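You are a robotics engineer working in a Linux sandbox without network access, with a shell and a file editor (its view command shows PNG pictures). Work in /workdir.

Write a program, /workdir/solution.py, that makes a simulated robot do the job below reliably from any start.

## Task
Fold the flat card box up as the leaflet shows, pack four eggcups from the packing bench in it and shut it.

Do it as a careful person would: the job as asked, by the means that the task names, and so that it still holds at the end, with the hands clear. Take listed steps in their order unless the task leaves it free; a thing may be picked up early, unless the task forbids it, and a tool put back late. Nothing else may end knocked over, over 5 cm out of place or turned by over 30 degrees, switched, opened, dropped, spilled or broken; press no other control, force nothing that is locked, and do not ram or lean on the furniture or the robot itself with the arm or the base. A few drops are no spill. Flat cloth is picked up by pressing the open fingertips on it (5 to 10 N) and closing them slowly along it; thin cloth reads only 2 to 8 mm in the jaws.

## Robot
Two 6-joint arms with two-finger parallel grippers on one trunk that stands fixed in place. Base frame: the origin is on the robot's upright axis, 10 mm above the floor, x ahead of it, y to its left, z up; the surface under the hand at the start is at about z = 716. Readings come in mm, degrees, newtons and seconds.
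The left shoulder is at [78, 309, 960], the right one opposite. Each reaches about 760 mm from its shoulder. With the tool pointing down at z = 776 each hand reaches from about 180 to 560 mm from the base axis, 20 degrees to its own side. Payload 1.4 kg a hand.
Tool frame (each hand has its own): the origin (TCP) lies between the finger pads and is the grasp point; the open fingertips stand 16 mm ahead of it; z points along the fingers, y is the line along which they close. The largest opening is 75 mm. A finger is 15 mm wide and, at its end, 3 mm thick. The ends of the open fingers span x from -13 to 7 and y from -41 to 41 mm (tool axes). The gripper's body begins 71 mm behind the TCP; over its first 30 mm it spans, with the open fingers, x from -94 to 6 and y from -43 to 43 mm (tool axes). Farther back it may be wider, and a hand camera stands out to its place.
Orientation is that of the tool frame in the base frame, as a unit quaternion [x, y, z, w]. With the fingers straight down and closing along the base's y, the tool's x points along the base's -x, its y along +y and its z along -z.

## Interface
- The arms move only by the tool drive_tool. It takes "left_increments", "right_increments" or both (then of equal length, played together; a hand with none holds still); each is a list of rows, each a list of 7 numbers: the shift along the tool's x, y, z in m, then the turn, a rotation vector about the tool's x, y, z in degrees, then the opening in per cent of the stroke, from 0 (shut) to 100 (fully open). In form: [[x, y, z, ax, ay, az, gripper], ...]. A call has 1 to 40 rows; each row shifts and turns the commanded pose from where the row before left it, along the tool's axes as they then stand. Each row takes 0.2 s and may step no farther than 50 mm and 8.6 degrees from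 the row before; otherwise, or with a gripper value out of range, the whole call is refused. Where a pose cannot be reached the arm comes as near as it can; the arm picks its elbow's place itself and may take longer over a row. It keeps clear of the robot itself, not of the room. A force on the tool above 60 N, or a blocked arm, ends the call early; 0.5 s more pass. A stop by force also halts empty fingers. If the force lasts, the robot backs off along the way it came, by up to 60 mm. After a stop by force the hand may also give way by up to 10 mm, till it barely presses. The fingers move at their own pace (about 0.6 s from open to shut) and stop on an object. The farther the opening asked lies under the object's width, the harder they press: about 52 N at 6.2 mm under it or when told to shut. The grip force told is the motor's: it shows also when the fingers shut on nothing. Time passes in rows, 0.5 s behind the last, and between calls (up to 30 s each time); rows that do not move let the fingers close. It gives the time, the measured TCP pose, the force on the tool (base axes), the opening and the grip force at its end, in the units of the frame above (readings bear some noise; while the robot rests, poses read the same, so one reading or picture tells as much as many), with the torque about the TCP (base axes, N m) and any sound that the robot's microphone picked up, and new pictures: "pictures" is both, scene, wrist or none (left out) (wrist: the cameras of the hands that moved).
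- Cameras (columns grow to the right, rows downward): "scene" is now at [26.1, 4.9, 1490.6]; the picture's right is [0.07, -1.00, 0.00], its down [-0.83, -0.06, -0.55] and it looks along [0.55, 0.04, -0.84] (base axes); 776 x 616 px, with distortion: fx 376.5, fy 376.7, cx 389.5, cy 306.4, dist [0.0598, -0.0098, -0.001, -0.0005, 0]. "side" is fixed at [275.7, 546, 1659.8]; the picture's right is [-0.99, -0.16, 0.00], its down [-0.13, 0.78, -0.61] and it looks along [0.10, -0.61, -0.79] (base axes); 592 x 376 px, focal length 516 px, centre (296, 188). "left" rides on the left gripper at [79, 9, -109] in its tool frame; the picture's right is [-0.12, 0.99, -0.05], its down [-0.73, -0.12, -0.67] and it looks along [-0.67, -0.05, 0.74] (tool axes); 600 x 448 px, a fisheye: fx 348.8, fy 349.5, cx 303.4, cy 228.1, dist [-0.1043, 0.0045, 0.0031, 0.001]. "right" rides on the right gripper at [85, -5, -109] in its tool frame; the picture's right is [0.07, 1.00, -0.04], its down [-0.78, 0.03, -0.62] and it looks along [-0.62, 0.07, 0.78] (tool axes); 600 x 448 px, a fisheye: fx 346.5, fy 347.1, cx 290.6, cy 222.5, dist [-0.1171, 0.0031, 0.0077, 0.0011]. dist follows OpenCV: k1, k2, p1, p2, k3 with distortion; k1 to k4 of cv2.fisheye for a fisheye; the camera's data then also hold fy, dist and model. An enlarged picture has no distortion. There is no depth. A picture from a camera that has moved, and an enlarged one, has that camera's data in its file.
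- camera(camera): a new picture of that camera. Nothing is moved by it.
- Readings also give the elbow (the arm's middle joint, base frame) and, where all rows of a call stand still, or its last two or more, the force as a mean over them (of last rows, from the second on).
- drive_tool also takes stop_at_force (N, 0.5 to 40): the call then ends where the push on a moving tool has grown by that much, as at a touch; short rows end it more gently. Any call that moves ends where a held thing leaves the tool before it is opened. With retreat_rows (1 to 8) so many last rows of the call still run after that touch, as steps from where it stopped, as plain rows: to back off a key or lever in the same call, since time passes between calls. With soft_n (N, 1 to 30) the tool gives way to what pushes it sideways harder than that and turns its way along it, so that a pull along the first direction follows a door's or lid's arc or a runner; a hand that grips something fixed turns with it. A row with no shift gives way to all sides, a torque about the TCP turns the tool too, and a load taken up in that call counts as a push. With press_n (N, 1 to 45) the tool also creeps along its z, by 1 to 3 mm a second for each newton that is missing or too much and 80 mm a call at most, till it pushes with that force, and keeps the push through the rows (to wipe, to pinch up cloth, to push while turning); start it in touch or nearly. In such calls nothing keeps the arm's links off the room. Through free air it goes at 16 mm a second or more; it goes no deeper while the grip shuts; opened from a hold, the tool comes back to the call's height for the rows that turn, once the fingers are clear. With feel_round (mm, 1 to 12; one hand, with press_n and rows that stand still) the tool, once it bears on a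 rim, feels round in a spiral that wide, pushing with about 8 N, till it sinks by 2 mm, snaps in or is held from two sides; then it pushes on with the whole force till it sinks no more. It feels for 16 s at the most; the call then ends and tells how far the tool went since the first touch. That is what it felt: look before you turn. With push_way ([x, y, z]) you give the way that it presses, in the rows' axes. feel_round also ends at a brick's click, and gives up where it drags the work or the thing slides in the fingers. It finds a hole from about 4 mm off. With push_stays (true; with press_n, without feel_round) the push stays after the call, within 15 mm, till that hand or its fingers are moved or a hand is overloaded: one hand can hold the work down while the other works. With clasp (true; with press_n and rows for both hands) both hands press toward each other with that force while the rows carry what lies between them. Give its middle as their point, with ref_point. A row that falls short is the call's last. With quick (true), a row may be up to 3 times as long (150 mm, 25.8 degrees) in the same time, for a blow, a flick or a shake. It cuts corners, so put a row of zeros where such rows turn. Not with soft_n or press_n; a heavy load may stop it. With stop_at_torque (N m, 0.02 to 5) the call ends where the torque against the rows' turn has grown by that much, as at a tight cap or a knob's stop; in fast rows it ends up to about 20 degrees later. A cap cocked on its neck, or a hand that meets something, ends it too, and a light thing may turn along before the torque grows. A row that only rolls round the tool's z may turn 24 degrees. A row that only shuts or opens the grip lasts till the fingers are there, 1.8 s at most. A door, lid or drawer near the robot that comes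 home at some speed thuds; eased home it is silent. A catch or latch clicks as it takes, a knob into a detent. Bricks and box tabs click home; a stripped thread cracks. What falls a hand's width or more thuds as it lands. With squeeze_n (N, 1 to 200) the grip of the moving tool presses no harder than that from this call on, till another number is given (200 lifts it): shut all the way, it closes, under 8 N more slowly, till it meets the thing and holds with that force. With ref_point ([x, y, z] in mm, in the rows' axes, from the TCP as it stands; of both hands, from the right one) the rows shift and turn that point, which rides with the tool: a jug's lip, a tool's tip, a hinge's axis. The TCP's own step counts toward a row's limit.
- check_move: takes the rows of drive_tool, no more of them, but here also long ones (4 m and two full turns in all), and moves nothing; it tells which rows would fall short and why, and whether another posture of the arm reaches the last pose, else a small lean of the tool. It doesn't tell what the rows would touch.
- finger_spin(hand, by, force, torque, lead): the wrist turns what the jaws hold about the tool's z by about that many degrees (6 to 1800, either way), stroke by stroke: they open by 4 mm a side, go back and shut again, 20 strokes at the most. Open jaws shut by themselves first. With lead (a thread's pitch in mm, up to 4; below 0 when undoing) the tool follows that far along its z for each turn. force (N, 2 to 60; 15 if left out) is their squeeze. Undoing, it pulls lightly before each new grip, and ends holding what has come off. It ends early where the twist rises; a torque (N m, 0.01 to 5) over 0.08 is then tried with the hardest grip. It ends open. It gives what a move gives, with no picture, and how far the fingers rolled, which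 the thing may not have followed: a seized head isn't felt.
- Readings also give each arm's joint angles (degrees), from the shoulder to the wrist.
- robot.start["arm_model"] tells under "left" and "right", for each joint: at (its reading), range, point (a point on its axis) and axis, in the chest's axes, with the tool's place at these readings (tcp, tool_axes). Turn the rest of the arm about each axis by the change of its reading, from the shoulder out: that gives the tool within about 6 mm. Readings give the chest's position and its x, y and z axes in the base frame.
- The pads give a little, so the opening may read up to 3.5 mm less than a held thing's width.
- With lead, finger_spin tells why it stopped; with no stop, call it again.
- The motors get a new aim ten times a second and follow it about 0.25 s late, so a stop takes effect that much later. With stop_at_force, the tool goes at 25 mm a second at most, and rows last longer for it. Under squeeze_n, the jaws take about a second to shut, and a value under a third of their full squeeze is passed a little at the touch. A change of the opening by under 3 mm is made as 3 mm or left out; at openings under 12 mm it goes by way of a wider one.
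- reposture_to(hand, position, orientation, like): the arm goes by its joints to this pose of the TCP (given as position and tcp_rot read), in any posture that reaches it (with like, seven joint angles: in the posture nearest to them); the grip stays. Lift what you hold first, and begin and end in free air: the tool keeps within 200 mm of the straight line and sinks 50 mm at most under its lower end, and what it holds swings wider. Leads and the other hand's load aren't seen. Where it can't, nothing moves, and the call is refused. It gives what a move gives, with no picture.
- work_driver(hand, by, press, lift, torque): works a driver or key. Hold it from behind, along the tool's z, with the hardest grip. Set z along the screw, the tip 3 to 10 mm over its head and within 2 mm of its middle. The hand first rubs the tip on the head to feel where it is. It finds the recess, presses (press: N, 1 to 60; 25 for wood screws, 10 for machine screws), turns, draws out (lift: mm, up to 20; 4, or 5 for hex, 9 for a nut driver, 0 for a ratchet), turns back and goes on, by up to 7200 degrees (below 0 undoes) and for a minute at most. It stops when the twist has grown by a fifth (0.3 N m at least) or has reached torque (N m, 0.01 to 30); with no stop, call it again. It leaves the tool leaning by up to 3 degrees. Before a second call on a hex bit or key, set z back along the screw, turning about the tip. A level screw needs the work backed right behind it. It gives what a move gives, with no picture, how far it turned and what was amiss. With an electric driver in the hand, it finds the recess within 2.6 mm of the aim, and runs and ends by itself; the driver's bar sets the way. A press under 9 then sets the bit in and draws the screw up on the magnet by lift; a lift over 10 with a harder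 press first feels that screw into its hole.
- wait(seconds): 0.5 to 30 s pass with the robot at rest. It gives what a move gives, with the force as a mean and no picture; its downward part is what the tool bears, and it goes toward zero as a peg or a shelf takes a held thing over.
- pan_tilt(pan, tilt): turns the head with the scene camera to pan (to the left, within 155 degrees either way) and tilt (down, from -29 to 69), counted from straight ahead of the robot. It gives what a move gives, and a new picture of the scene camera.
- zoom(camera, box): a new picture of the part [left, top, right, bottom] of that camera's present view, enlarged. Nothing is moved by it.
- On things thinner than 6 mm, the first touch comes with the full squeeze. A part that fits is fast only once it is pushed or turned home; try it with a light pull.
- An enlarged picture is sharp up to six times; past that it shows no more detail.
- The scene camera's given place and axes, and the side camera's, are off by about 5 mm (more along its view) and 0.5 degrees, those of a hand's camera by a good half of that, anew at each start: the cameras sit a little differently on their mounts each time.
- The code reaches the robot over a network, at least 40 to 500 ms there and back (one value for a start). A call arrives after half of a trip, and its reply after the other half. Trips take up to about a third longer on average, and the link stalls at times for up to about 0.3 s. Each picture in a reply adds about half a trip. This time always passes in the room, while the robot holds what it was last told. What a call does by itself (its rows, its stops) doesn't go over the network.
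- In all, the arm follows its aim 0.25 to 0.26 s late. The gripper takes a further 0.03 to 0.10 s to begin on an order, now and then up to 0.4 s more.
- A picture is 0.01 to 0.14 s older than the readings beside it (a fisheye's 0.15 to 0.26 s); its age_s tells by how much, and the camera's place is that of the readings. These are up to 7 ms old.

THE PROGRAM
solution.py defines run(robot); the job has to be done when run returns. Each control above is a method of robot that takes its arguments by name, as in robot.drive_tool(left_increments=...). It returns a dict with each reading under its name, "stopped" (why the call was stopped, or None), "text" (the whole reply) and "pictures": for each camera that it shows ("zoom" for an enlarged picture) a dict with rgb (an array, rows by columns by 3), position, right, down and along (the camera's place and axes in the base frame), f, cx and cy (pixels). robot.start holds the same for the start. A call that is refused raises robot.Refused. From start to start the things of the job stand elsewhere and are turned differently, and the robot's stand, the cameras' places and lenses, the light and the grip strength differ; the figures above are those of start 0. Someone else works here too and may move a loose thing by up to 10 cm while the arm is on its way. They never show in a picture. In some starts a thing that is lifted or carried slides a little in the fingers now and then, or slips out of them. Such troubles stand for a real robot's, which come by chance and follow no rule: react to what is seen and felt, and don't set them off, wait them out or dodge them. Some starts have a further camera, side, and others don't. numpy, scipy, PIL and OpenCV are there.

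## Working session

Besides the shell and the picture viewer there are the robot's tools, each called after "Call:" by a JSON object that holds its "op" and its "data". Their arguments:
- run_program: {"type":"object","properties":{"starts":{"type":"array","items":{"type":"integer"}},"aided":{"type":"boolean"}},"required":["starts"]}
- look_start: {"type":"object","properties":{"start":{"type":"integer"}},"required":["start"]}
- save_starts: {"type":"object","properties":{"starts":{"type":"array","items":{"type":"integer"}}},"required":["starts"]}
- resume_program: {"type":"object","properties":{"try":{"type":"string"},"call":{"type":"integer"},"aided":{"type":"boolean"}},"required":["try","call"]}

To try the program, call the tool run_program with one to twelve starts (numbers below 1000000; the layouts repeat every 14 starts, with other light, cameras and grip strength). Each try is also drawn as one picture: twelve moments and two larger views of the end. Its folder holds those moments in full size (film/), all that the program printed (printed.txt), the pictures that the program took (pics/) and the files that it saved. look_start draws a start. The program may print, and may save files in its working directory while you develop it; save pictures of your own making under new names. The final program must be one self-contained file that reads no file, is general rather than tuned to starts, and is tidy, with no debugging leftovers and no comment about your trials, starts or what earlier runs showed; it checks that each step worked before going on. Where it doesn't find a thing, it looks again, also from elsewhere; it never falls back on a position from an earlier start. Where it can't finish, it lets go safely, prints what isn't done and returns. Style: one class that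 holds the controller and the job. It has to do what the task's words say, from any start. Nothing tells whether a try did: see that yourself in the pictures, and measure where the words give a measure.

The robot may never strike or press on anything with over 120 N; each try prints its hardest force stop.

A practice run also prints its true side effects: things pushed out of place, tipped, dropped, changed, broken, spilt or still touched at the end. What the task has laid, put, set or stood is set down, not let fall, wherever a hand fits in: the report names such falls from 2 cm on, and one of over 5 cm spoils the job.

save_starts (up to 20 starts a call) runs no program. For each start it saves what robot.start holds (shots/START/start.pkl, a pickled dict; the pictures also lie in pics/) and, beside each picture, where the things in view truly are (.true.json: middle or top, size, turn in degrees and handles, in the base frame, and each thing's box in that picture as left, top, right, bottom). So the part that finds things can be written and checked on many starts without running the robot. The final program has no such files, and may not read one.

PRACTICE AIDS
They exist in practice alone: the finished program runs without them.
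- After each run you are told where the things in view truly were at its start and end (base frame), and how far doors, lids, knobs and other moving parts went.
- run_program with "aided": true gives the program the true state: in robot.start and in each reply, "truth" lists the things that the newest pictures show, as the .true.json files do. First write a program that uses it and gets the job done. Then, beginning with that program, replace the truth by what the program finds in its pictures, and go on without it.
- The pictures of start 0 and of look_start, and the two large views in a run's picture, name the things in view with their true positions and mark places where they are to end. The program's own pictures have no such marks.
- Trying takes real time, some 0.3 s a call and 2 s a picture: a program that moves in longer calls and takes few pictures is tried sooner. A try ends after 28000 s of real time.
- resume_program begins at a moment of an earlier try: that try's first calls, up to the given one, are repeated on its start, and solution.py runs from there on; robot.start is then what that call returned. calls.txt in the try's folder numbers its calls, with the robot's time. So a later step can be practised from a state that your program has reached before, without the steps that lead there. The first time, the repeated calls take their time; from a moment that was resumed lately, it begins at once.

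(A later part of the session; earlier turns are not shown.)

Call:
{"op": "run_program", "data": {"starts": [300,301,302,303,304,305,306,307,308,309,310,311], "aided": false}}

```text
start 300: the program ran to its end; ended at 1651 s after 594 calls; force stops 0; side effects: none; picture: runs/127_start300/film.png
truly, at the start (base frame, mm): flat card box middle [439.0, -276.0, 720.0], turned -158.0 degrees; eggcup middle [508.0, -35.0, 735.0], turned 118.0 degrees; flat card box inside top [439.0, -278.0, 722.0], turned -158.0 degrees; eggcup middle [390.0, 91.0, 735.0], turned 72.0 degrees; eggcup middle [507.0, 83.0, 735.0], turned -160.0 degrees; eggcup middle [368.0, -44.0, 735.0], turned -20.0 degrees; flat card box right front ear middle [297.0, -213.0, 720.0], turned to -0.0 degrees (shut 90.0, open 0.0); flat card box right side middle [339.0, -317.0, 720.0], turned to -0.0 degrees (shut 90.0, open 0.0); flat card box front wall middle [396.0, -172.0, 720.0], turned to -0.0 degrees (shut 90.0, open 0.0); flat card box wall top middle [385.0, -146.0, 720.0], turned to -0.0 degrees (shut 90.0, open 0.0); flat card box inner wall middle [374.0, -119.0, 720.0], turned to -0.0 degrees (shut 90.0, open 0.0); flat card box right back ear middle [382.0, -420.0, 720.0], turned to 0.0 degrees (shut 90.0, open 0.0); flat card box back wall middle [481.0, -380.0, 720.0], turned to -0.0 degrees (shut 90.0, open 0.0); flat card box left front ear middle [495.0, -131.0, 720.0], turned to -0.0 degrees (shut 90.0, open 0.0); flat card box left side middle [538.0, -235.0, 720.0], turned to -0.0 degrees (shut 90.0, open 0.0); flat card box left back ear middle [580.0, -339.0, 720.0], turned to 0.0 degrees (shut 90.0, open 0.0)
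truly, at the end (base frame, mm): flat card box middle [389.0, -5.0, 720.0], turned 179.0 degrees; eggcup middle [357.0, -43.0, 738.0], turned 148.0 degrees; flat card box inside top [389.0, -6.0, 722.0], turned 179.0 degrees; eggcup middle [431.0, 24.0, 738.0], turned -130.0 degrees; eggcup middle [430.0, -43.0, 738.0], turned 25.0 degrees; eggcup middle [362.0, 25.0, 738.0], turned 103.0 degrees; paperweight middle [355.0, 709.0, 765.0], turned -6.0 degrees; folded green t-shirt middle [309.0, 727.0, 748.0]; folded green t-shirt middle [315.0, 721.0, 728.0]
truly, parts that move: flat card box right front ear turns from 90 (shut) to 0 (open) degrees: -0 at the start, -70.9 to 148.5 on the way, 89.6 at the end; flat card box right side turns from 90 (shut) to 0 (open) degrees: -0 at the start, -0 to 158.5 on the way, 89.7 at the end; flat card box front wall turns from 90 (shut) to 0 (open) degrees: -0 at the start, -0.1 to 90.6 on the way, 89.4 at the end; flat card box wall top turns from 90 (shut) to 0 (open) degrees: -0 at the start, -0.4 to 89.1 on the way, 87.7 at the end; flat card box inner wall turns from 90 (shut) to 0 (open) degrees: -0 at the start, -0 to 128.1 on the way, 91.5 at the end; flat card box right back ear turns from 90 (shut) to 0 (open) degrees: 0 at the start, -70.9 to 147.7 on the way, 89.5 at the end; flat card box back wall turns from 90 (shut) to 0 (open) degrees: -0 at the start, -0.6 to 90.5 on the way, 87.7 at the end; flat card box left front ear turns from 90 (shut) to 0 (open) degrees: -0 at the start, -28.3 to 149 on the way, 89.6 at the end
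The box is packed and shut.

start 301: the program ran to its end; ended at 1672 s after 606 calls; force stops 0; side effects: none; picture: runs/127_start301/film.png
truly, at the start (base frame, mm): flat card box middle [410.0, -264.0, 732.0], turned -178.0 degrees; eggcup middle [476.0, -15.0, 748.0], turned 152.0 degrees; flat card box inside top [410.0, -265.0, 733.0], turned -178.0 degrees; eggcup middle [283.0, -34.0, 748.0], turned 6.0 degrees; eggcup middle [377.0, 135.0, 748.0], turned 31.0 degrees; eggcup middle [589.0, 118.0, 748.0], turned -136.0 degrees; flat card box right side middle [303.0, -268.0, 732.0], turned to -0.0 degrees (shut 90.0, open 0.0); flat card box right front ear middle [299.0, -156.0, 732.0], turned to -0.0 degrees (shut 90.0, open 0.0); flat card box front wall middle [405.0, -151.0, 732.0], turned to -0.0 degrees (shut 90.0, open 0.0); flat card box wall top middle [404.0, -122.0, 732.0], turned to -0.0 degrees (shut 90.0, open 0.0); flat card box right back ear middle [308.0, -380.0, 732.0], turned to 0.0 degrees (shut 90.0, open 0.0); flat card box back wall middle [415.0, -376.0, 732.0], turned to -0.0 degrees (shut 90.0, open 0.0); flat card box inner wall middle [403.0, -94.0, 732.0], turned to -0.0 degrees (shut 90.0, open 0.0); flat card box left side middle [517.0, -259.0, 732.0], turned to -0.0 degrees (shut 90.0, open 0.0); flat card box left front ear middle [512.0, -147.0, 732.0], turned to -0.0 degrees (shut 90.0, open 0.0); flat card box left back ear middle [522.0, -371.0, 732.0], turned to 0.0 degrees (shut 90.0, open 0.0)
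truly, at the end (base frame, mm): flat card box middle [399.0, -7.0, 732.0], turned 179.0 degrees; eggcup middle [439.0, 22.0, 751.0], turned -177.0 degrees; flat card box inside top [399.0, -8.0, 733.0], turned 179.0 degrees; eggcup middle [365.0, 23.0, 751.0], turned 66.0 degrees; eggcup middle [435.0, -47.0, 751.0], turned -121.0 degrees; paperweight middle [295.0, 743.0, 777.0], turned 3.0 degrees; folded green t-shirt middle [248.0, 757.0, 759.0]; folded green t-shirt middle [254.0, 752.0, 740.0]; saucer middle [523.0, 752.0, 743.0], turned 12.0 degrees
truly, parts that move: flat card box right side turns from 90 (shut) to 0 (open) degrees: -0 at the start, -0 to 158.3 on the way, 89.7 at the end; flat card box right front ear turns from 90 (shut) to 0 (open) degrees: -0 at the start, -70.2 to 148.7 on the way, 89.6 at the end; flat card box front wall turns from 90 (shut) to 0 (open) degrees: -0 at the start, -0.1 to 90.6 on the way, 89.5 at the end; flat card box wall top turns from 90 (shut) to 0 (open) degrees: -0 at the start, -0 to 88 on the way, 86.3 at the end; flat card box right back ear turns from 90 (shut) to 0 (open) degrees: 0 at the start, -70.2 to 146.4 on the way, 89.5 at the end; flat card box back wall turns from 90 (shut) to 0 (open) degrees: -0 at the start, -1.3 to 90.5 on the way, 87.7 at the end; flat card box inner wall turns from 90 (shut) to 0 (open) degrees: -0 at the start, -0 to 130.4 on the way, 92.9 at the end; flat card box left side turns from 90 (shut) to 0 (open) degrees: -0 at the start, -0 to 159.1 on the way, 89.2 at the end
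The box is packed and shut.

start 302: the program ran to its end; ended at 1743 s after 650 calls; force stops 0; side effects: none; picture: runs/127_start302/film.png
truly, at the start (base frame, mm): flat card box middle [409.0, -245.0, 728.0], turned 153.0 degrees; eggcup middle [378.0, 153.0, 743.0], turned 60.0 degrees; flat card box inside top [409.0, -247.0, 729.0], turned 153.0 degrees; eggcup middle [514.0, 126.0, 743.0], turned -157.0 degrees; eggcup middle [514.0, 28.0, 743.0], turned 123.0 degrees; eggcup middle [370.0, -7.0, 743.0], turned -33.0 degrees; flat card box right side middle [314.0, -197.0, 728.0], turned to -0.0 degrees (shut 90.0, open 0.0); flat card box right front ear middle [364.0, -97.0, 728.0], turned to -0.0 degrees (shut 90.0, open 0.0); paperweight middle [395.0, 716.0, 772.0], turned 2.0 degrees; flat card box right back ear middle [264.0, -297.0, 728.0], turned to 0.0 degrees (shut 90.0, open 0.0); flat card box front wall middle [460.0, -145.0, 728.0], turned to -0.0 degrees (shut 90.0, open 0.0); folded green t-shirt middle [347.0, 727.0, 756.0]; flat card box wall top middle [473.0, -119.0, 728.0], turned to -0.0 degrees (shut 90.0, open 0.0); folded green t-shirt middle [354.0, 722.0, 736.0]; flat card box inner wall middle [486.0, -94.0, 728.0], turned to -0.0 degrees (shut 90.0, open 0.0); flat card box back wall middle [359.0, -346.0, 728.0], turned to -0.0 degrees (shut 90.0, open 0.0)
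truly, at the end (base frame, mm): flat card box middle [396.0, -9.0, 728.0], turned 178.0 degrees; eggcup middle [434.0, 21.0, 746.0], turned 160.0 degrees; flat card box inside top [396.0, -11.0, 729.0], turned 178.0 degrees; eggcup middle [365.0, 25.0, 746.0], turned 104.0 degrees; eggcup middle [365.0, -43.0, 746.0], turned 13.0 degrees; folded green t-shirt middle [347.0, 727.0, 756.0]; paperweight middle [395.0, 716.0, 772.0], turned 2.0 degrees; folded green t-shirt middle [354.0, 722.0, 736.0]
truly, parts that move: flat card box right side turns from 90 (shut) to 0 (open) degrees: -0 at the start, -0 to 158.6 on the way, 89.5 at the end; flat card box right front ear turns from 90 (shut) to 0 (open) degrees: -0 at the start, -71 to 147.2 on the way, 89.6 at the end; flat card box right back ear turns from 90 (shut) to 0 (open) degrees: 0 at the start, -71 to 146.1 on the way, 89.6 at the end; flat card box front wall turns from 90 (shut) to 0 (open) degrees: -0 at the start, -0.1 to 90.6 on the way, 89.5 at the end; flat card box wall top turns from 90 (shut) to 0 (open) degrees: -0 at the start, -0.2 to 83.3 on the way, 81.9 at the end; flat card box inner wall turns from 90 (shut) to 0 (open) degrees: -0 at the start, -0 to 126.8 on the way, 97.2 at the end; flat card box back wall turns from 90 (shut) to 0 (open) degrees: -0 at the start, -2.2 to 90.5 on the way, 89.7 at the end; flat card box lid flap turns from 90 (shut) to 0 (open) degrees: 0 at the start, 0 to 105.7 on the way, 87.3 at the end
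The box is packed and shut.

start 303: the program ran to its end; ended at 2661 s after 951 calls; force stops 0; side effects: none; picture: runs/127_start303/film.png
truly, at the start (base frame, mm): flat card box middle [366.0, -256.0, 732.0], turned -177.0 degrees; eggcup middle [470.0, 59.0, 748.0], turned 102.0 degrees; flat card box inside top [366.0, -257.0, 734.0], turned -177.0 degrees; eggcup middle [374.0, 110.0, 748.0], turned 97.0 degrees; eggcup middle [466.0, 178.0, 748.0], turned 179.0 degrees; eggcup middle [345.0, 48.0, 748.0], turned -1.0 degrees; flat card box right front ear middle [254.0, -149.0, 732.0], turned to -0.0 degrees (shut 90.0, open 0.0); flat card box front wall middle [361.0, -144.0, 732.0], turned to -0.0 degrees (shut 90.0, open 0.0); flat card box wall top middle [359.0, -115.0, 732.0], turned to -0.0 degrees (shut 90.0, open 0.0); flat card box inner wall middle [358.0, -86.0, 732.0], turned to -0.0 degrees (shut 90.0, open 0.0); flat card box right side middle [259.0, -261.0, 732.0], turned to -0.0 degrees (shut 90.0, open 0.0); flat card box left front ear middle [468.0, -138.0, 732.0], turned to -0.0 degrees (shut 90.0, open 0.0); flat card box left side middle [473.0, -250.0, 732.0], turned to -0.0 degrees (shut 90.0, open 0.0); flat card box right back ear middle [265.0, -373.0, 732.0], turned to 0.0 degrees (shut 90.0, open 0.0); flat card box back wall middle [372.0, -368.0, 732.0], turned to -0.0 degrees (shut 90.0, open 0.0); flat card box left back ear middle [479.0, -362.0, 732.0], turned to 0.0 degrees (shut 90.0, open 0.0)
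truly, at the end (base frame, mm): flat card box middle [406.0, -4.0, 732.0], turned 176.0 degrees; eggcup middle [595.0, 294.0, 748.0], turned 133.0 degrees; flat card box inside top [406.0, -6.0, 734.0], turned 176.0 degrees; eggcup middle [592.0, 215.0, 748.0], turned -177.0 degrees; eggcup middle [591.0, 139.0, 748.0], turned 112.0 degrees; eggcup middle [601.0, 61.0, 748.0], turned 14.0 degrees; paperweight middle [348.0, 741.0, 777.0], turned -1.0 degrees; folded green t-shirt middle [301.0, 755.0, 760.0]; folded green t-shirt middle [307.0, 750.0, 740.0]; flat card box lid flap middle [381.0, -322.0, 762.0], turned to 22.8 degrees (shut 90.0, open 0.0); flat card box right lid wing middle [293.0, -218.0, 752.0], turned to 21.2 degrees (shut 90.0, open 0.0)
truly, parts that move: flat card box right front ear turns from 90 (shut) to 0 (open) degrees: -0 at the start, -71 to 152.9 on the way, 89.6 at the end; flat card box front wall turns from 90 (shut) to 0 (open) degrees: -0 at the start, -0.1 to 90.7 on the way, 89.5 at the end; flat card box wall top turns from 90 (shut) to 0 (open) degrees: -0 at the start, -0.1 to 87.4 on the way, 85.4 at the end; flat card box inner wall turns from 90 (shut) to 0 (open) degrees: -0 at the start, -0 to 132 on the way, 93.7 at the end; flat card box right side turns from 90 (shut) to 0 (open) degrees: -0 at the start, -0 to 158.6 on the way, 91.4 at the end; flat card box left front ear turns from 90 (shut) to 0 (open) degrees: -0 at the start, -60.5 to 149.8 on the way, 89.6 at the end; flat card box left side turns from 90 (shut) to 0 (open) degrees: -0 at the start, -0 to 156.4 on the way, 90 at the end; flat card box right back ear turns from 90 (shut) to 0 (open) degrees: 0 at the start, -71 to 145.6 on the way, 84.3 at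 the end
While trying to fold the lid's wings and flap: the far wing does not stay folded
While trying to fold the lid's wings and flap: the far wing does not stay folded
While trying to fold the lid's wings and flap: the far wing does not stay folded
While trying to fold the lid's wings and flap: the far wing does not stay folded
Not done: fold the lid's wings and flap; raise the lid off the bench; set the four eggcups in the box; shut the lid

start 304: the program ran to its end; ended at 1520 s after 595 calls; force stops 0; side effects: none; picture: runs/127_start304/film.png
truly, at the start (base frame, mm): flat card box middle [518.0, -193.0, 729.0], turned 147.0 degrees; eggcup middle [341.0, 7.0, 745.0], turned -51.0 degrees; flat card box inside top [517.0, -194.0, 730.0], turned 147.0 degrees; eggcup middle [386.0, 183.0, 745.0], turned 73.0 degrees; eggcup middle [398.0, 111.0, 745.0], turned -124.0 degrees; eggcup middle [501.0, 56.0, 745.0], turned 161.0 degrees; flat card box right front ear middle [488.0, -40.0, 729.0], turned to -0.0 degrees (shut 90.0, open 0.0); flat card box right back ear middle [368.0, -230.0, 729.0], turned to 0.0 degrees (shut 90.0, open 0.0); flat card box right side middle [428.0, -135.0, 729.0], turned to -0.0 degrees (shut 90.0, open 0.0); flat card box right lid wing middle [317.0, -329.0, 729.0], turned to 0.0 degrees (shut 90.0, open 0.0); flat card box back wall middle [458.0, -288.0, 729.0], turned to -0.0 degrees (shut 90.0, open 0.0); flat card box wall top middle [594.0, -74.0, 729.0], turned to -0.0 degrees (shut 90.0, open 0.0); flat card box inner wall middle [609.0, -50.0, 729.0], turned to -0.0 degrees (shut 90.0, open 0.0); flat card box front wall middle [578.0, -98.0, 729.0], turned to -0.0 degrees (shut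 90.0, open 0.0); flat card box lid middle [400.0, -378.0, 729.0], turned to 0.0 degrees (shut 90.0, open 0.0); flat card box lid flap middle [345.0, -464.0, 729.0], turned to 0.0 degrees (shut 90.0, open 0.0)
truly, at the end (base frame, mm): flat card box middle [402.0, -1.0, 729.0], turned 178.0 degrees; eggcup middle [434.0, -38.0, 748.0], turned -168.0 degrees; flat card box inside top [402.0, -3.0, 730.0], turned 178.0 degrees; eggcup middle [370.0, -31.0, 748.0], turned -94.0 degrees; eggcup middle [444.0, 30.0, 748.0], turned 88.0 degrees; eggcup middle [372.0, 35.0, 748.0], turned 9.0 degrees; folded green t-shirt middle [274.0, 749.0, 757.0]; paperweight middle [323.0, 753.0, 774.0], turned 21.0 degrees; folded green t-shirt middle [282.0, 746.0, 737.0]
truly, parts that move: flat card box right front ear turns from 90 (shut) to 0 (open) degrees: -0 at the start, -71.9 to 143.6 on the way, 89.6 at the end; flat card box right back ear turns from 90 (shut) to 0 (open) degrees: 0 at the start, -71.9 to 146.1 on the way, 89.6 at the end; flat card box right side turns from 90 (shut) to 0 (open) degrees: -0 at the start, -0 to 158.8 on the way, 89.9 at the end; flat card box right lid wing turns from 90 (shut) to 0 (open) degrees: 0 at the start, 0 to 172 on the way, 93.9 at the end; flat card box back wall turns from 90 (shut) to 0 (open) degrees: -0 at the start, -1 to 90.5 on the way, 89.9 at the end; flat card box wall top turns from 90 (shut) to 0 (open) degrees: -0 at the start, -0.3 to 82.5 on the way, 82.4 at the end; flat card box inner wall turns from 90 (shut) to 0 (open) degrees: -0 at the start, -0 to 125.4 on the way, 96.7 at the end; flat card box front wall turns from 90 (shut) to 0 (open) degrees: -0 at the start, -0.1 to 90.6 on the way, 89.5 at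 the end
The box is packed and shut.

start 305: the program ran to its end; ended at 1152 s after 478 calls; force stops 0; side effects: none; picture: runs/127_start305/film.png
truly, at the start (base frame, mm): flat card box middle [537.0, -54.0, 730.0], turned 161.0 degrees; eggcup middle [539.0, 188.0, 746.0], turned 175.0 degrees; flat card box inside top [536.0, -56.0, 731.0], turned 161.0 degrees; eggcup middle [382.0, 289.0, 746.0], turned 95.0 degrees; eggcup middle [337.0, 107.0, 746.0], turned 27.0 degrees; eggcup middle [458.0, 208.0, 746.0], turned 155.0 degrees; flat card box right back ear middle [400.0, -126.0, 730.0], turned to 0.0 degrees (shut 90.0, open 0.0); flat card box right side middle [435.0, -20.0, 730.0], turned to -0.0 degrees (shut 90.0, open 0.0); flat card box right lid wing middle [374.0, -234.0, 730.0], turned to 0.0 degrees (shut 90.0, open 0.0); flat card box back wall middle [501.0, -161.0, 730.0], turned to -0.0 degrees (shut 90.0, open 0.0); flat card box right front ear middle [472.0, 87.0, 730.0], turned to -0.0 degrees (shut 90.0, open 0.0); flat card box lid middle [466.0, -262.0, 730.0], turned to 0.0 degrees (shut 90.0, open 0.0); flat card box inner wall middle [591.0, 106.0, 730.0], turned to -0.0 degrees (shut 90.0, open 0.0); flat card box front wall middle [573.0, 52.0, 730.0], turned to -0.0 degrees (shut 90.0, open 0.0); flat card box lid flap middle [433.0, -359.0, 730.0], turned to 0.0 degrees (shut 90.0, open 0.0); flat card box wall top middle [582.0, 79.0, 730.0], turned to -0.0 degrees (shut 90.0, open 0.0)
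truly, at the end (base frame, mm): flat card box middle [368.0, -25.0, 730.0], turned -179.0 degrees; eggcup middle [403.0, 383.0, 746.0], turned -154.0 degrees; flat card box inside top [368.0, -27.0, 731.0], turned -179.0 degrees; eggcup middle [480.0, 360.0, 746.0], turned -175.0 degrees; eggcup middle [538.0, 418.0, 746.0], turned 111.0 degrees; eggcup middle [575.0, 303.0, 746.0], turned 57.0 degrees; flat card box lid flap middle [376.0, -346.0, 737.0], turned to 20.6 degrees (shut 90.0, open 0.0); folded green t-shirt middle [386.0, 804.0, 758.0]; folded green t-shirt middle [395.0, 803.0, 738.0]; paperweight middle [431.0, 823.0, 774.0], turned 39.0 degrees; flat card box right lid wing middle [276.0, -250.0, 730.0], turned to 0.2 degrees (shut 90.0, open 0.0); flat card box lid middle [373.0, -245.0, 730.0], turned to 0.0 degrees (shut 90.0, open 0.0)
truly, parts that move: flat card box right back ear turns from 90 (shut) to 0 (open) degrees: 0 at the start, 0 to 0 on the way, 0 at the end; flat card box right side turns from 90 (shut) to 0 (open) degrees: -0 at the start, -0 to 114.2 on the way, 64.7 at the end; flat card box right lid wing turns from 90 (shut) to 0 (open) degrees: 0 at the start, 0 to 0.2 on the way, 0.2 at the end; flat card box back wall turns from 90 (shut) to 0 (open) degrees: -0 at the start, -0.1 to 0.2 on the way, -0 at the end; flat card box right front ear turns from 90 (shut) to 0 (open) degrees: -0 at the start, -0 to -0 on the way, -0 at the end; flat card box lid turns from 90 (shut) to 0 (open) degrees: 0 at the start, -0.2 to 0.1 on the way, 0 at the end; flat card box inner wall turns from 90 (shut) to 0 (open) degrees: -0 at the start, -0 to 42.3 on the way, 17 at the end; flat card box front wall turns from 90 (shut) to 0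 (open) degrees: -0 at the start, -0.1 to 0.3 on the way, 0 at the end
While folding the near wing: a move was cut short: right hand out of reach, approached as far as the arm can
While folding the near wing: a move was cut short: right hand out of reach, approached as far as the arm can
While folding the near wing: a move was cut short: right hand out of reach, approached as far as the arm can
While folding the near wing: a move was cut short: right hand out of reach, approached as far as the arm can
While trying to lift the blank's edges off the bench: the near wing does not stay folded
While folding the near wing: a move was cut short: right hand out of reach, approached as far as the arm can
While folding the near wing: a move was cut short: right hand out of reach, approached as far as the arm can
While folding the near wing: a move was cut short: right hand out of reach, approached as far as the arm can
While folding the near wing: a move was cut short: right hand out of reach, approached as far as the arm can
While trying to lift the blank's edges off the bench: the near wing does not stay folded
While folding the near wing: a move was cut short: right hand out of reach, approached as far as the arm can
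While folding the near wing: a move was cut short: right hand out of reach, approached as far as the arm can
While folding the near wing: a move was cut short: right hand out of reach, approached as far as the arm can
While folding the near wing: a move was cut short: right hand out of reach, approached as far as the arm can
While trying to lift the blank's edges off the bench: the near wing does not stay folded
While folding the near wing: a move was cut short: right hand out of reach, approached as far as the arm can
While folding the near wing: a move was cut short: right hand out of reach, approached as far as the arm can
While folding the near wing: a move was cut short: right hand out of reach, approached as far as the arm can
While folding the near wing: a move was cut short: right hand out of reach, approached as far as the arm can
While trying to lift the blank's edges off the bench: the near wing does not stay folded
Not done: lift the blank's edges off the bench; raise the sides; tuck the ears in; raise the front wall and roll the inner wall into its slots; fold the back wall; fold the lid's wings and flap; raise the lid off the bench; set the four eggcups in the box; shut the lid

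start 306: the program ran to its end; ended at 1746 s after 605 calls; force stops 0; side effects: none; picture: runs/127_start306/film.png
truly, at the start (base frame, mm): flat card box middle [460.0, -295.0, 736.0], turned 179.0 degrees; eggcup middle [596.0, 43.0, 752.0], turned -97.0 degrees; flat card box inside top [460.0, -297.0, 738.0], turned 179.0 degrees; eggcup middle [533.0, -37.0, 752.0], turned 137.0 degrees; eggcup middle [334.0, -1.0, 752.0], turned 20.0 degrees; eggcup middle [378.0, 80.0, 752.0], turned 26.0 degrees; flat card box right front ear middle [354.0, -182.0, 736.0], turned to -0.0 degrees (shut 90.0, open 0.0); flat card box right side middle [353.0, -294.0, 736.0], turned to -0.0 degrees (shut 90.0, open 0.0); flat card box front wall middle [461.0, -183.0, 736.0], turned to -0.0 degrees (shut 90.0, open 0.0); flat card box wall top middle [462.0, -154.0, 736.0], turned to -0.0 degrees (shut 90.0, open 0.0); flat card box inner wall middle [462.0, -126.0, 736.0], turned to -0.0 degrees (shut 90.0, open 0.0); flat card box right back ear middle [352.0, -406.0, 736.0], turned to 0.0 degrees (shut 90.0, open 0.0); flat card box left front ear middle [568.0, -184.0, 736.0], turned to -0.0 degrees (shut 90.0, open 0.0); flat card box back wall middle [459.0, -408.0, 736.0], turned to -0.0 degrees (shut 90.0, open 0.0); flat card box left side middle [568.0, -296.0, 736.0], turned to -0.0 degrees (shut 90.0, open 0.0); paperweight middle [364.0, 765.0, 781.0], turned -41.0 degrees
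truly, at the end (base frame, mm): flat card box middle [387.0, -19.0, 736.0], turned 179.0 degrees; eggcup middle [423.0, -58.0, 755.0], turned -71.0 degrees; flat card box inside top [387.0, -21.0, 738.0], turned 179.0 degrees; eggcup middle [351.0, -59.0, 755.0], turned 159.0 degrees; eggcup middle [425.0, 10.0, 755.0], turned 56.0 degrees; eggcup middle [353.0, 12.0, 755.0], turned 82.0 degrees; paperweight middle [364.0, 765.0, 781.0], turned -41.0 degrees; folded green t-shirt middle [337.0, 805.0, 764.0]; folded green t-shirt middle [339.0, 797.0, 744.0]
truly, parts that move: flat card box right front ear turns from 90 (shut) to 0 (open) degrees: -0 at the start, -70.8 to 152.6 on the way, 89.6 at the end; flat card box right side turns from 90 (shut) to 0 (open) degrees: -0 at the start, -0 to 158.5 on the way, 89.7 at the end; flat card box front wall turns from 90 (shut) to 0 (open) degrees: -0 at the start, -0.1 to 90.6 on the way, 89.4 at the end; flat card box wall top turns from 90 (shut) to 0 (open) degrees: -0 at the start, -0.5 to 88.2 on the way, 86.7 at the end; flat card box inner wall turns from 90 (shut) to 0 (open) degrees: -0 at the start, -0 to 126.7 on the way, 92.5 at the end; flat card box right back ear turns from 90 (shut) to 0 (open) degrees: 0 at the start, -70.8 to 152 on the way, 89.5 at the end; flat card box left front ear turns from 90 (shut) to 0 (open) degrees: -0 at the start, -31.7 to 148.2 on the way, 89.6 at the end; flat card box back wall turns from 90 (shut) to 0 (open) degrees: -0 at the start, -1.2 to 90.5 on the way, 87.7 at the end
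The box is packed and shut.

start 307: the program ran to its end; ended at 1807 s after 631 calls; force stops 0; side effects: none; picture: runs/127_start307/film.png
truly, at the start (base frame, mm): flat card box middle [487.0, -184.0, 732.0], turned -170.0 degrees; eggcup middle [511.0, 118.0, 747.0], turned 149.0 degrees; flat card box inside top [487.0, -186.0, 733.0], turned -170.0 degrees; eggcup middle [407.0, 168.0, 747.0], turned 98.0 degrees; eggcup middle [422.0, 57.0, 747.0], turned 38.0 degrees; eggcup middle [669.0, 99.0, 747.0], turned -159.0 degrees; paperweight middle [418.0, 745.0, 776.0], turned -36.0 degrees; flat card box right front ear middle [362.0, -92.0, 732.0], turned to -0.0 degrees (shut 90.0, open 0.0); folded green t-shirt middle [389.0, 785.0, 760.0]; flat card box right side middle [381.0, -203.0, 732.0], turned to 0.0 degrees (shut 90.0, open 0.0); folded green t-shirt middle [391.0, 776.0, 740.0]; flat card box wall top middle [462.0, -45.0, 732.0], turned to -0.0 degrees (shut 90.0, open 0.0); flat card box front wall middle [467.0, -73.0, 732.0], turned to -0.0 degrees (shut 90.0, open 0.0); flat card box inner wall middle [457.0, -17.0, 732.0], turned to -0.0 degrees (shut 90.0, open 0.0); flat card box right back ear middle [401.0, -313.0, 732.0], turned to 0.0 degrees (shut 90.0, open 0.0); flat card box left front ear middle [572.0, -54.0, 732.0], turned to -0.0 degrees (shut 90.0, open 0.0)
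truly, at the end (base frame, mm): flat card box middle [438.0, -10.0, 732.0], turned -179.0 degrees; eggcup middle [475.0, -47.0, 750.0], turned 151.0 degrees; flat card box inside top [438.0, -11.0, 733.0], turned -179.0 degrees; eggcup middle [478.0, 20.0, 750.0], turned 71.0 degrees; eggcup middle [405.0, 18.0, 750.0], turned 112.0 degrees; eggcup middle [407.0, -52.0, 750.0], turned -159.0 degrees; paperweight middle [418.0, 745.0, 776.0], turned -36.0 degrees; folded green t-shirt middle [389.0, 785.0, 760.0]; folded green t-shirt middle [391.0, 776.0, 740.0]
truly, parts that move: flat card box right front ear turns from 90 (shut) to 0 (open) degrees: -0 at the start, -68.3 to 146.5 on the way, 89.6 at the end; flat card box right side turns from 90 (shut) to 0 (open) degrees: 0 at the start, 0 to 157.8 on the way, 89.7 at the end; flat card box wall top turns from 90 (shut) to 0 (open) degrees: -0 at the start, -0.5 to 88.1 on the way, 86.6 at the end; flat card box front wall turns from 90 (shut) to 0 (open) degrees: -0 at the start, -0.2 to 90.6 on the way, 89.4 at the end; flat card box inner wall turns from 90 (shut) to 0 (open) degrees: -0 at the start, -0 to 125.3 on the way, 92.5 at the end; flat card box right back ear turns from 90 (shut) to 0 (open) degrees: 0 at the start, -68.3 to 146.6 on the way, 89.5 at the end; flat card box left front ear turns from 90 (shut) to 0 (open) degrees: -0 at the start, -28.1 to 145.1 on the way, 89.6 at the end; flat card box right lid wing turns from 90 (shut) to 0 (open) degrees: 0 at the start, 0 to 172 on the way, 95.9 at the end
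The box is packed and shut.

start 308: the program ran to its end; ended at 1582 s after 629 calls; force stops 0; side effects: none; picture: runs/127_start308/film.png
truly, at the start (base frame, mm): flat card box middle [380.0, -240.0, 717.0], turned 163.0 degrees; eggcup middle [298.0, 67.0, 732.0], turned -6.0 degrees; flat card box inside top [379.0, -241.0, 718.0], turned 163.0 degrees; eggcup middle [331.0, 156.0, 732.0], turned 34.0 degrees; eggcup middle [510.0, 174.0, 732.0], turned -155.0 degrees; eggcup middle [404.0, 65.0, 732.0], turned 135.0 degrees; flat card box left side middle [482.0, -271.0, 717.0], turned to -0.0 degrees (shut 90.0, open 0.0); flat card box front wall middle [412.0, -132.0, 717.0], turned to -0.0 degrees (shut 90.0, open 0.0); flat card box left front ear middle [515.0, -163.0, 717.0], turned to -0.0 degrees (shut 90.0, open 0.0); flat card box back wall middle [347.0, -347.0, 717.0], turned to -0.0 degrees (shut 90.0, open 0.0); flat card box wall top middle [421.0, -105.0, 717.0], turned to -0.0 degrees (shut 90.0, open 0.0); flat card box right side middle [277.0, -208.0, 717.0], turned to -0.0 degrees (shut 90.0, open 0.0); flat card box left back ear middle [449.0, -378.0, 717.0], turned to 0.0 degrees (shut 90.0, open 0.0); flat card box inner wall middle [429.0, -77.0, 717.0], turned to -0.0 degrees (shut 90.0, open 0.0); flat card box right front ear middle [310.0, -101.0, 717.0], turned to -0.0 degrees (shut 90.0, open 0.0); flat card box right back ear middle [245.0, -315.0, 717.0], turned to 0.0 degrees (shut 90.0, open 0.0)
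truly, at the end (base frame, mm): flat card box middle [387.0, -12.0, 717.0], turned -180.0 degrees; eggcup middle [355.0, -50.0, 735.0], turned -140.0 degrees; flat card box inside top [387.0, -13.0, 718.0], turned -180.0 degrees; eggcup middle [427.0, 18.0, 735.0], turned 165.0 degrees; eggcup middle [425.0, -50.0, 735.0], turned 62.0 degrees; eggcup middle [353.0, 21.0, 735.0], turned 38.0 degrees; paperweight middle [386.0, 797.0, 761.0], turned -19.0 degrees; folded green t-shirt middle [346.0, 827.0, 745.0]; folded green t-shirt middle [351.0, 820.0, 725.0]; saucer middle [561.0, 712.0, 728.0], turned 27.0 degrees
truly, parts that move: flat card box left side turns from 90 (shut) to 0 (open) degrees: -0 at the start, -0 to 150.2 on the way, 89 at the end; flat card box front wall turns from 90 (shut) to 0 (open) degrees: -0 at the start, -0.1 to 90.6 on the way, 89.5 at the end; flat card box left front ear turns from 90 (shut) to 0 (open) degrees: -0 at the start, -40 to 148.7 on the way, 89.6 at the end; flat card box back wall turns from 90 (shut) to 0 (open) degrees: -0 at the start, -0.5 to 90.5 on the way, 87.7 at the end; flat card box wall top turns from 90 (shut) to 0 (open) degrees: -0 at the start, -0.2 to 84.1 on the way, 82.6 at the end; flat card box right side turns from 90 (shut) to 0 (open) degrees: -0 at the start, -0 to 158.2 on the way, 90.7 at the end; flat card box left back ear turns from 90 (shut) to 0 (open) degrees: 0 at the start, -42 to 145.1 on the way, 89.6 at the end; flat card box inner wall turns from 90 (shut) to 0 (open) degrees: -0 at the start, -0 to 124.4 on the way, 96.5 at the end
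The box is packed and shut.

start 309: the program ran to its end; ended at 1638 s after 637 calls; force stops 0; side effects: none; picture: runs/127_start309/film.png
truly, at the start (base frame, mm): flat card box middle [502.0, -292.0, 727.0], turned 178.0 degrees; eggcup middle [479.0, 212.0, 742.0], turned 57.0 degrees; flat card box inside top [502.0, -293.0, 729.0], turned 178.0 degrees; eggcup middle [606.0, 88.0, 742.0], turned -120.0 degrees; eggcup middle [367.0, 42.0, 742.0], turned 15.0 degrees; eggcup middle [595.0, -27.0, 742.0], turned 171.0 degrees; flat card box right front ear middle [399.0, -175.0, 727.0], turned to -0.0 degrees (shut 90.0, open 0.0); flat card box right side middle [395.0, -288.0, 727.0], turned to -0.0 degrees (shut 90.0, open 0.0); flat card box wall top middle [507.0, -151.0, 727.0], turned to -0.0 degrees (shut 90.0, open 0.0); flat card box front wall middle [506.0, -179.0, 727.0], turned to -0.0 degrees (shut 90.0, open 0.0); flat card box inner wall middle [508.0, -122.0, 727.0], turned to -0.0 degrees (shut 90.0, open 0.0); flat card box right back ear middle [391.0, -399.0, 727.0], turned to 0.0 degrees (shut 90.0, open 0.0); flat card box left front ear middle [613.0, -183.0, 727.0], turned to -0.0 degrees (shut 90.0, open 0.0); flat card box back wall middle [498.0, -404.0, 727.0], turned to -0.0 degrees (shut 90.0, open 0.0); flat card box left side middle [609.0, -296.0, 727.0], turned to -0.0 degrees (shut 90.0, open 0.0); flat card box right lid wing middle [397.0, -511.0, 727.0], turned to 0.0 degrees (shut 90.0, open 0.0)
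truly, at the end (base frame, mm): flat card box middle [408.0, -9.0, 727.0], turned -180.0 degrees; eggcup middle [375.0, 22.0, 745.0], turned -145.0 degrees; flat card box inside top [408.0, -10.0, 729.0], turned -180.0 degrees; eggcup middle [447.0, 22.0, 745.0], turned 75.0 degrees; eggcup middle [372.0, -46.0, 745.0], turned 60.0 degrees; eggcup middle [448.0, -45.0, 745.0], turned -105.0 degrees; folded green t-shirt middle [283.0, 816.0, 755.0]; paperweight middle [333.0, 810.0, 772.0], turned 12.0 degrees; folded green t-shirt middle [291.0, 812.0, 735.0]
truly, parts that move: flat card box right front ear turns from 90 (shut) to 0 (open) degrees: -0 at the start, -71.4 to 147.2 on the way, 89.6 at the end; flat card box right side turns from 90 (shut) to 0 (open) degrees: -0 at the start, -0 to 158.7 on the way, 89.6 at the end; flat card box wall top turns from 90 (shut) to 0 (open) degrees: -0 at the start, -0 to 83.4 on the way, 82.3 at the end; flat card box front wall turns from 90 (shut) to 0 (open) degrees: -0 at the start, -0.1 to 90.6 on the way, 89.5 at the end; flat card box inner wall turns from 90 (shut) to 0 (open) degrees: -0 at the start, -0 to 126.9 on the way, 96.8 at the end; flat card box right back ear turns from 90 (shut) to 0 (open) degrees: 0 at the start, -71.4 to 146 on the way, 89.5 at the end; flat card box left front ear turns from 90 (shut) to 0 (open) degrees: -0 at the start, -59.8 to 148.2 on the way, 89.6 at the end; flat card box back wall turns from 90 (shut) to 0 (open) degrees: -0 at the start, -1.6 to 90.5 on the way, 89 at the end
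The box is packed and shut.

start 310: the program ran to its end; ended at 1571 s after 597 calls; force stops 0; side effects: none; picture: runs/127_start310/film.png
truly, at the start (base frame, mm): flat card box middle [516.0, -275.0, 723.0], turned -163.0 degrees; eggcup middle [452.0, 43.0, 738.0], turned 128.0 degrees; flat card box inside top [516.0, -276.0, 724.0], turned -163.0 degrees; eggcup middle [344.0, 107.0, 738.0], turned 99.0 degrees; eggcup middle [565.0, 139.0, 738.0], turned -137.0 degrees; eggcup middle [380.0, -12.0, 738.0], turned -2.0 degrees; flat card box right front ear middle [380.0, -199.0, 723.0], turned to -0.0 degrees (shut 90.0, open 0.0); flat card box right side middle [413.0, -307.0, 723.0], turned to -0.0 degrees (shut 90.0, open 0.0); flat card box front wall middle [482.0, -168.0, 723.0], turned to -0.0 degrees (shut 90.0, open 0.0); flat card box wall top middle [474.0, -140.0, 723.0], turned to -0.0 degrees (shut 90.0, open 0.0); flat card box inner wall middle [465.0, -113.0, 723.0], turned to -0.0 degrees (shut 90.0, open 0.0); flat card box right back ear middle [447.0, -413.0, 723.0], turned to 0.0 degrees (shut 90.0, open 0.0); flat card box left front ear middle [584.0, -135.0, 723.0], turned to -0.0 degrees (shut 90.0, open 0.0); flat card box back wall middle [549.0, -382.0, 723.0], turned to -0.0 degrees (shut 90.0, open 0.0); flat card box left side middle [618.0, -243.0, 723.0], turned to -0.0 degrees (shut 90.0, open 0.0); flat card box right lid wing middle [490.0, -516.0, 723.0], turned to 0.0 degrees (shut 90.0, open 0.0)
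truly, at the end (base frame, mm): flat card box middle [395.0, -4.0, 723.0], turned 178.0 degrees; eggcup middle [359.0, -39.0, 741.0], turned -119.0 degrees; flat card box inside top [395.0, -6.0, 724.0], turned 178.0 degrees; eggcup middle [434.0, 27.0, 741.0], turned 159.0 degrees; eggcup middle [432.0, -43.0, 741.0], turned 44.0 degrees; eggcup middle [362.0, 30.0, 741.0], turned 129.0 degrees; paperweight middle [301.0, 673.0, 767.0], turned -51.0 degrees; folded green t-shirt middle [284.0, 720.0, 751.0]; folded green t-shirt middle [284.0, 711.0, 731.0]
truly, parts that move: flat card box right front ear turns from 90 (shut) to 0 (open) degrees: -0 at the start, -67.1 to 147.8 on the way, 89.6 at the end; flat card box right side turns from 90 (shut) to 0 (open) degrees: -0 at the start, -0 to 157.6 on the way, 89.6 at the end; flat card box front wall turns from 90 (shut) to 0 (open) degrees: -0 at the start, -0.1 to 90.6 on the way, 89.5 at the end; flat card box wall top turns from 90 (shut) to 0 (open) degrees: -0 at the start, -0.4 to 82 on the way, 80.4 at the end; flat card box inner wall turns from 90 (shut) to 0 (open) degrees: -0 at the start, -0 to 126.6 on the way, 98.7 at the end; flat card box right back ear turns from 90 (shut) to 0 (open) degrees: 0 at the start, -67.1 to 146.6 on the way, 89.5 at the end; flat card box left front ear turns from 90 (shut) to 0 (open) degrees: -0 at the start, -28.6 to 148 on the way, 89.6 at the end; flat card box back wall turns from 90 (shut) to 0 (open) degrees: -0 at the start, -1 to 90.5 on the way, 88 at the end
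The box is packed and shut.

start 311: the program ran to its end; ended at 1592 s after 575 calls; force stops 0; side effects: none; picture: runs/127_start311/film.png
truly, at the start (base frame, mm): flat card box middle [494.0, -183.0, 720.0], turned -155.0 degrees; eggcup middle [444.0, 238.0, 736.0], turned 50.0 degrees; flat card box inside top [494.0, -184.0, 722.0], turned -155.0 degrees; eggcup middle [379.0, 94.0, 736.0], turned 10.0 degrees; eggcup middle [639.0, 196.0, 736.0], turned -111.0 degrees; eggcup middle [530.0, 103.0, 736.0], turned -171.0 degrees; flat card box right front ear middle [349.0, -126.0, 720.0], turned to -0.0 degrees (shut 90.0, open 0.0); flat card box right side middle [397.0, -228.0, 720.0], turned to -0.0 degrees (shut 90.0, open 0.0); paperweight middle [292.0, 732.0, 764.0], turned -45.0 degrees; flat card box front wall middle [446.0, -81.0, 720.0], turned to -0.0 degrees (shut 90.0, open 0.0); flat card box wall top middle [434.0, -55.0, 720.0], turned to -0.0 degrees (shut 90.0, open 0.0); flat card box inner wall middle [422.0, -29.0, 720.0], turned to -0.0 degrees (shut 90.0, open 0.0); flat card box right back ear middle [444.0, -329.0, 720.0], turned to 0.0 degrees (shut 90.0, open 0.0); folded green t-shirt middle [268.0, 775.0, 748.0]; folded green t-shirt middle [269.0, 766.0, 728.0]; flat card box back wall middle [541.0, -285.0, 720.0], turned to -0.0 degrees (shut 90.0, open 0.0)
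truly, at the end (base frame, mm): flat card box middle [395.0, -14.0, 720.0], turned 177.0 degrees; eggcup middle [436.0, 14.0, 739.0], turned -140.0 degrees; flat card box inside top [395.0, -15.0, 722.0], turned 177.0 degrees; eggcup middle [360.0, -52.0, 739.0], turned 65.0 degrees; eggcup middle [430.0, -53.0, 739.0], turned 41.0 degrees; eggcup middle [363.0, 17.0, 739.0], turned -96.0 degrees; paperweight middle [292.0, 732.0, 764.0], turned -45.0 degrees; folded green t-shirt middle [268.0, 775.0, 748.0]; folded green t-shirt middle [269.0, 766.0, 728.0]
truly, parts that move: flat card box right front ear turns from 90 (shut) to 0 (open) degrees: -0 at the start, -62.5 to 144.8 on the way, 89.6 at the end; flat card box right side turns from 90 (shut) to 0 (open) degrees: -0 at the start, -0 to 156.2 on the way, 89.7 at the end; flat card box front wall turns from 90 (shut) to 0 (open) degrees: -0 at the start, -0.1 to 90.6 on the way, 89.5 at the end; flat card box wall top turns from 90 (shut) to 0 (open) degrees: -0 at the start, -0 to 82.7 on the way, 81.4 at the end; flat card box inner wall turns from 90 (shut) to 0 (open) degrees: -0 at the start, -0 to 126.9 on the way, 97.7 at the end; flat card box right back ear turns from 90 (shut) to 0 (open) degrees: 0 at the start, -62.5 to 148.1 on the way, 89.5 at the end; flat card box back wall turns from 90 (shut) to 0 (open) degrees: -0 at the start, -1.2 to 90.5 on the way, 87.7 at the end; flat card box right lid wing turns from 90 (shut) to 0 (open) degrees: 0 at the start, 0 to 172 on the way, 95.1 at the end
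The box is packed and shut.
```

```bash
cd /workdir; ls runs/127_start303/pics | tail -150 | tr '\n' ' '; ls runs/127_start303/film; cat mont.py
```

```text
692_right.json 692_right.png 694_zoom.json 694_zoom.png 697_scene.json 697_scene.png 698_zoom.json 698_zoom.png 702_zoom.json 702_zoom.png 712_right.json 712_right.png 714_zoom.json 714_zoom.png 717_scene.json 717_scene.png 718_zoom.json 718_zoom.png 722_zoom.json 722_zoom.png 734_right.json 734_right.png 736_zoom.json 736_zoom.png 739_scene.json 739_scene.png 740_zoom.json 740_zoom.png 744_zoom.json 744_zoom.png 756_right.json 756_right.png 758_zoom.json 758_zoom.png 761_scene.json 761_scene.png 762_zoom.json 762_zoom.png 766_zoom.json 766_zoom.png 777_right.json 777_right.png 779_zoom.json 779_zoom.png 782_scene.json 782_scene.png 783_zoom.json 783_zoom.png 787_zoom.json 787_zoom.png 798_right.json 798_right.png 800_zoom.json 800_zoom.png 803_scene.json 803_scene.png 804_zoom.json 804_zoom.png 808_zoom.json 808_zoom.png 819_right.json 819_right.png 821_zoom.json 821_zoom.png 824_scene.json 824_scene.png 825_zoom.json 825_zoom.png 829_zoom.json 829_zoom.png 840_right.json 840_right.png 842_zoom.json 842_zoom.png 845_scene.json 845_scene.png 846_zoom.json 846_zoom.png 850_zoom.json 850_zoom.png 861_right.json 861_right.png 863_zoom.json 863_zoom.png 866_scene.json 866_scene.png 867_zoom.json 867_zoom.png 871_zoom.json 871_zoom.png 883_right.json 883_right.png 885_zoom.json 885_zoom.png 888_scene.json 888_scene.png 889_zoom.json 889_zoom.png 893_zoom.json 893_zoom.png 904_right.json 904_right.png 906_zoom.json 906_zoom.png 909_scene.json 909_scene.png 910_zoom.json 910_zoom.png 914_zoom.json 914_zoom.png 925_right.json 925_right.png 927_zoom.json 927_zoom.png 930_scene.json 930_scene.png 931_zoom.json 931_zoom.png 935_zoom.json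 935_zoom.png 946_right.json 946_right.png 948_zoom.json 948_zoom.png 951_scene.json 951_scene.png 952_zoom.json 952_zoom.png 956_zoom.json 956_zoom.png 967_right.json 967_right.png 969_zoom.json 969_zoom.png 972_scene.json 972_scene.png 973_zoom.json 973_zoom.png 977_zoom.json 977_zoom.png 987_right.json 987_right.png 989_zoom.json 989_zoom.png 992_scene.json 992_scene.png 993_zoom.json 993_zoom.png 997_zoom.json 997_zoom.png 00_0s.png
01_82s.png
02_211s.png
03_423s.png
04_730s.png
05_1091s.png
06_1356s.png
07_1827s.png
08_2021s.png
09_2215s.png
10_2473s.png
11_2661s.png
import sys,cv2,numpy as np
def mont(files,out,cols=3,scale=1.0,labels=None):
    ims=[cv2.imread(f) if isinstance(f,str) else f for f in files]
    h=max(i.shape[0] for i in ims); w=max(i.shape[1] for i in ims)
    rows=(len(ims)+cols-1)//cols
    M=np.zeros((rows*h,cols*w,3),np.uint8)
    for k,i in enumerate(ims):
        i=i.copy()
        l=labels[k] if labels else (files[k].split('/')[-1] if isinstance(files[k],str) else str(k))
        cv2.putText(i,l,(5,20),0,0.6,(0,255,255),2)
        M[k//cols*h:k//cols*h+i.shape[0],k%cols*w:k%cols*w+i.shape[1]]=i
    if scale!=1: M=cv2.resize(M,None,fx=scale,fy=scale,interpolation=cv2.INTER_AREA)
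    cv2.imwrite(out,M)
if __name__=='__main__':
    mont(sys.argv[4:],sys.argv[1],int(sys.argv[2]),float(sys.argv[3]))
```

View /workdir/runs/127_start303/film.png

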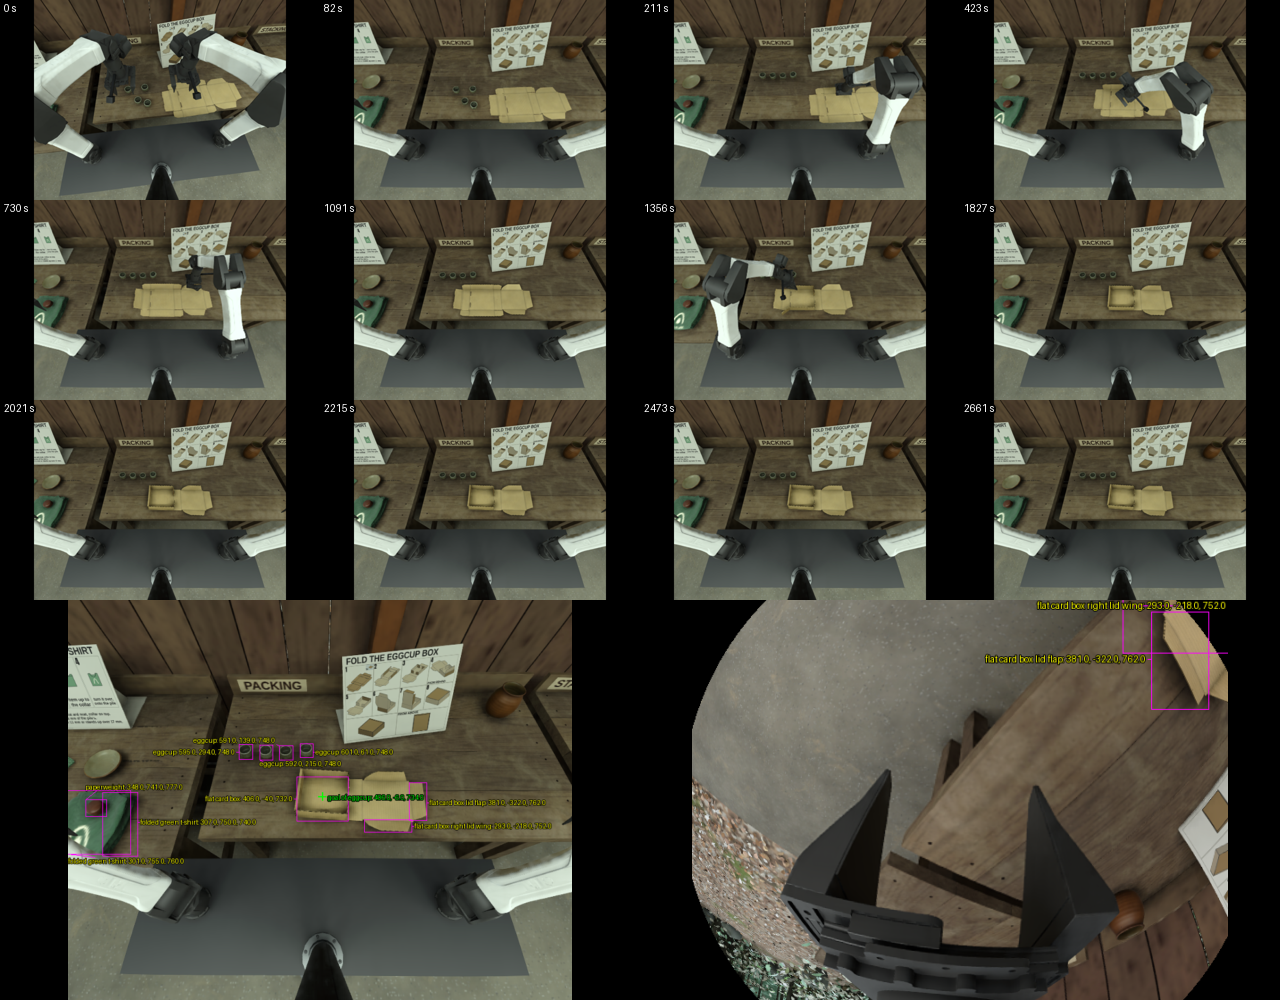

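```bash
cd /workdir; ls runs/127_start303/pics/*.png | sed 's/.*\///; s/.png//' | awk -F_ '$1>=180 && $1<700' | tr '\n' ' '; P=runs/127_start303/pics; F=$(ls $P/*.png | awk -F/ '{split($4,a,"_"); if (a[1]>=625 && a[1]<=714 && $4!~/scene/) print}'); python3 mont.py tmp/a.png 4 0.5 $F
```

```text
189_zoom 200_zoom 204_right 205_zoom 206_zoom 208_right 210_right 212_right 214_right 216_right 218_right 221_right 223_right 225_right 227_right 233_left 234_zoom 235_zoom 237_left 239_left 241_left 243_left 245_left 248_left 250_left 252_left 254_left 256_left 263_left 269_left 278_left 280_zoom 284_right 293_right 295_zoom 299_right 306_right 312_right 321_right 323_zoom 327_right 334_right 340_right 346_right 355_right 357_zoom 361_right 368_right 376_right 378_zoom 389_zoom 399_zoom 410_zoom 414_right 420_right 429_right 431_zoom 442_zoom 452_zoom 462_zoom 467_right 473_right 481_right 483_zoom 494_zoom 495_scene 496_zoom 500_zoom 510_right 512_zoom 516_scene 517_zoom 521_zoom 531_right 533_zoom 537_scene 538_zoom 542_zoom 553_right 555_zoom 566_right 568_zoom 578_right 580_zoom 584_scene 585_zoom 589_zoom 599_left 601_zoom 612_left 614_zoom 615_zoom 623_left 625_zoom 635_left 637_zoom 659_scene 660_zoom 664_zoom 674_zoom 677_scene 678_zoom 682_zoom 692_right 694_zoom 697_scene 698_zoom 
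```

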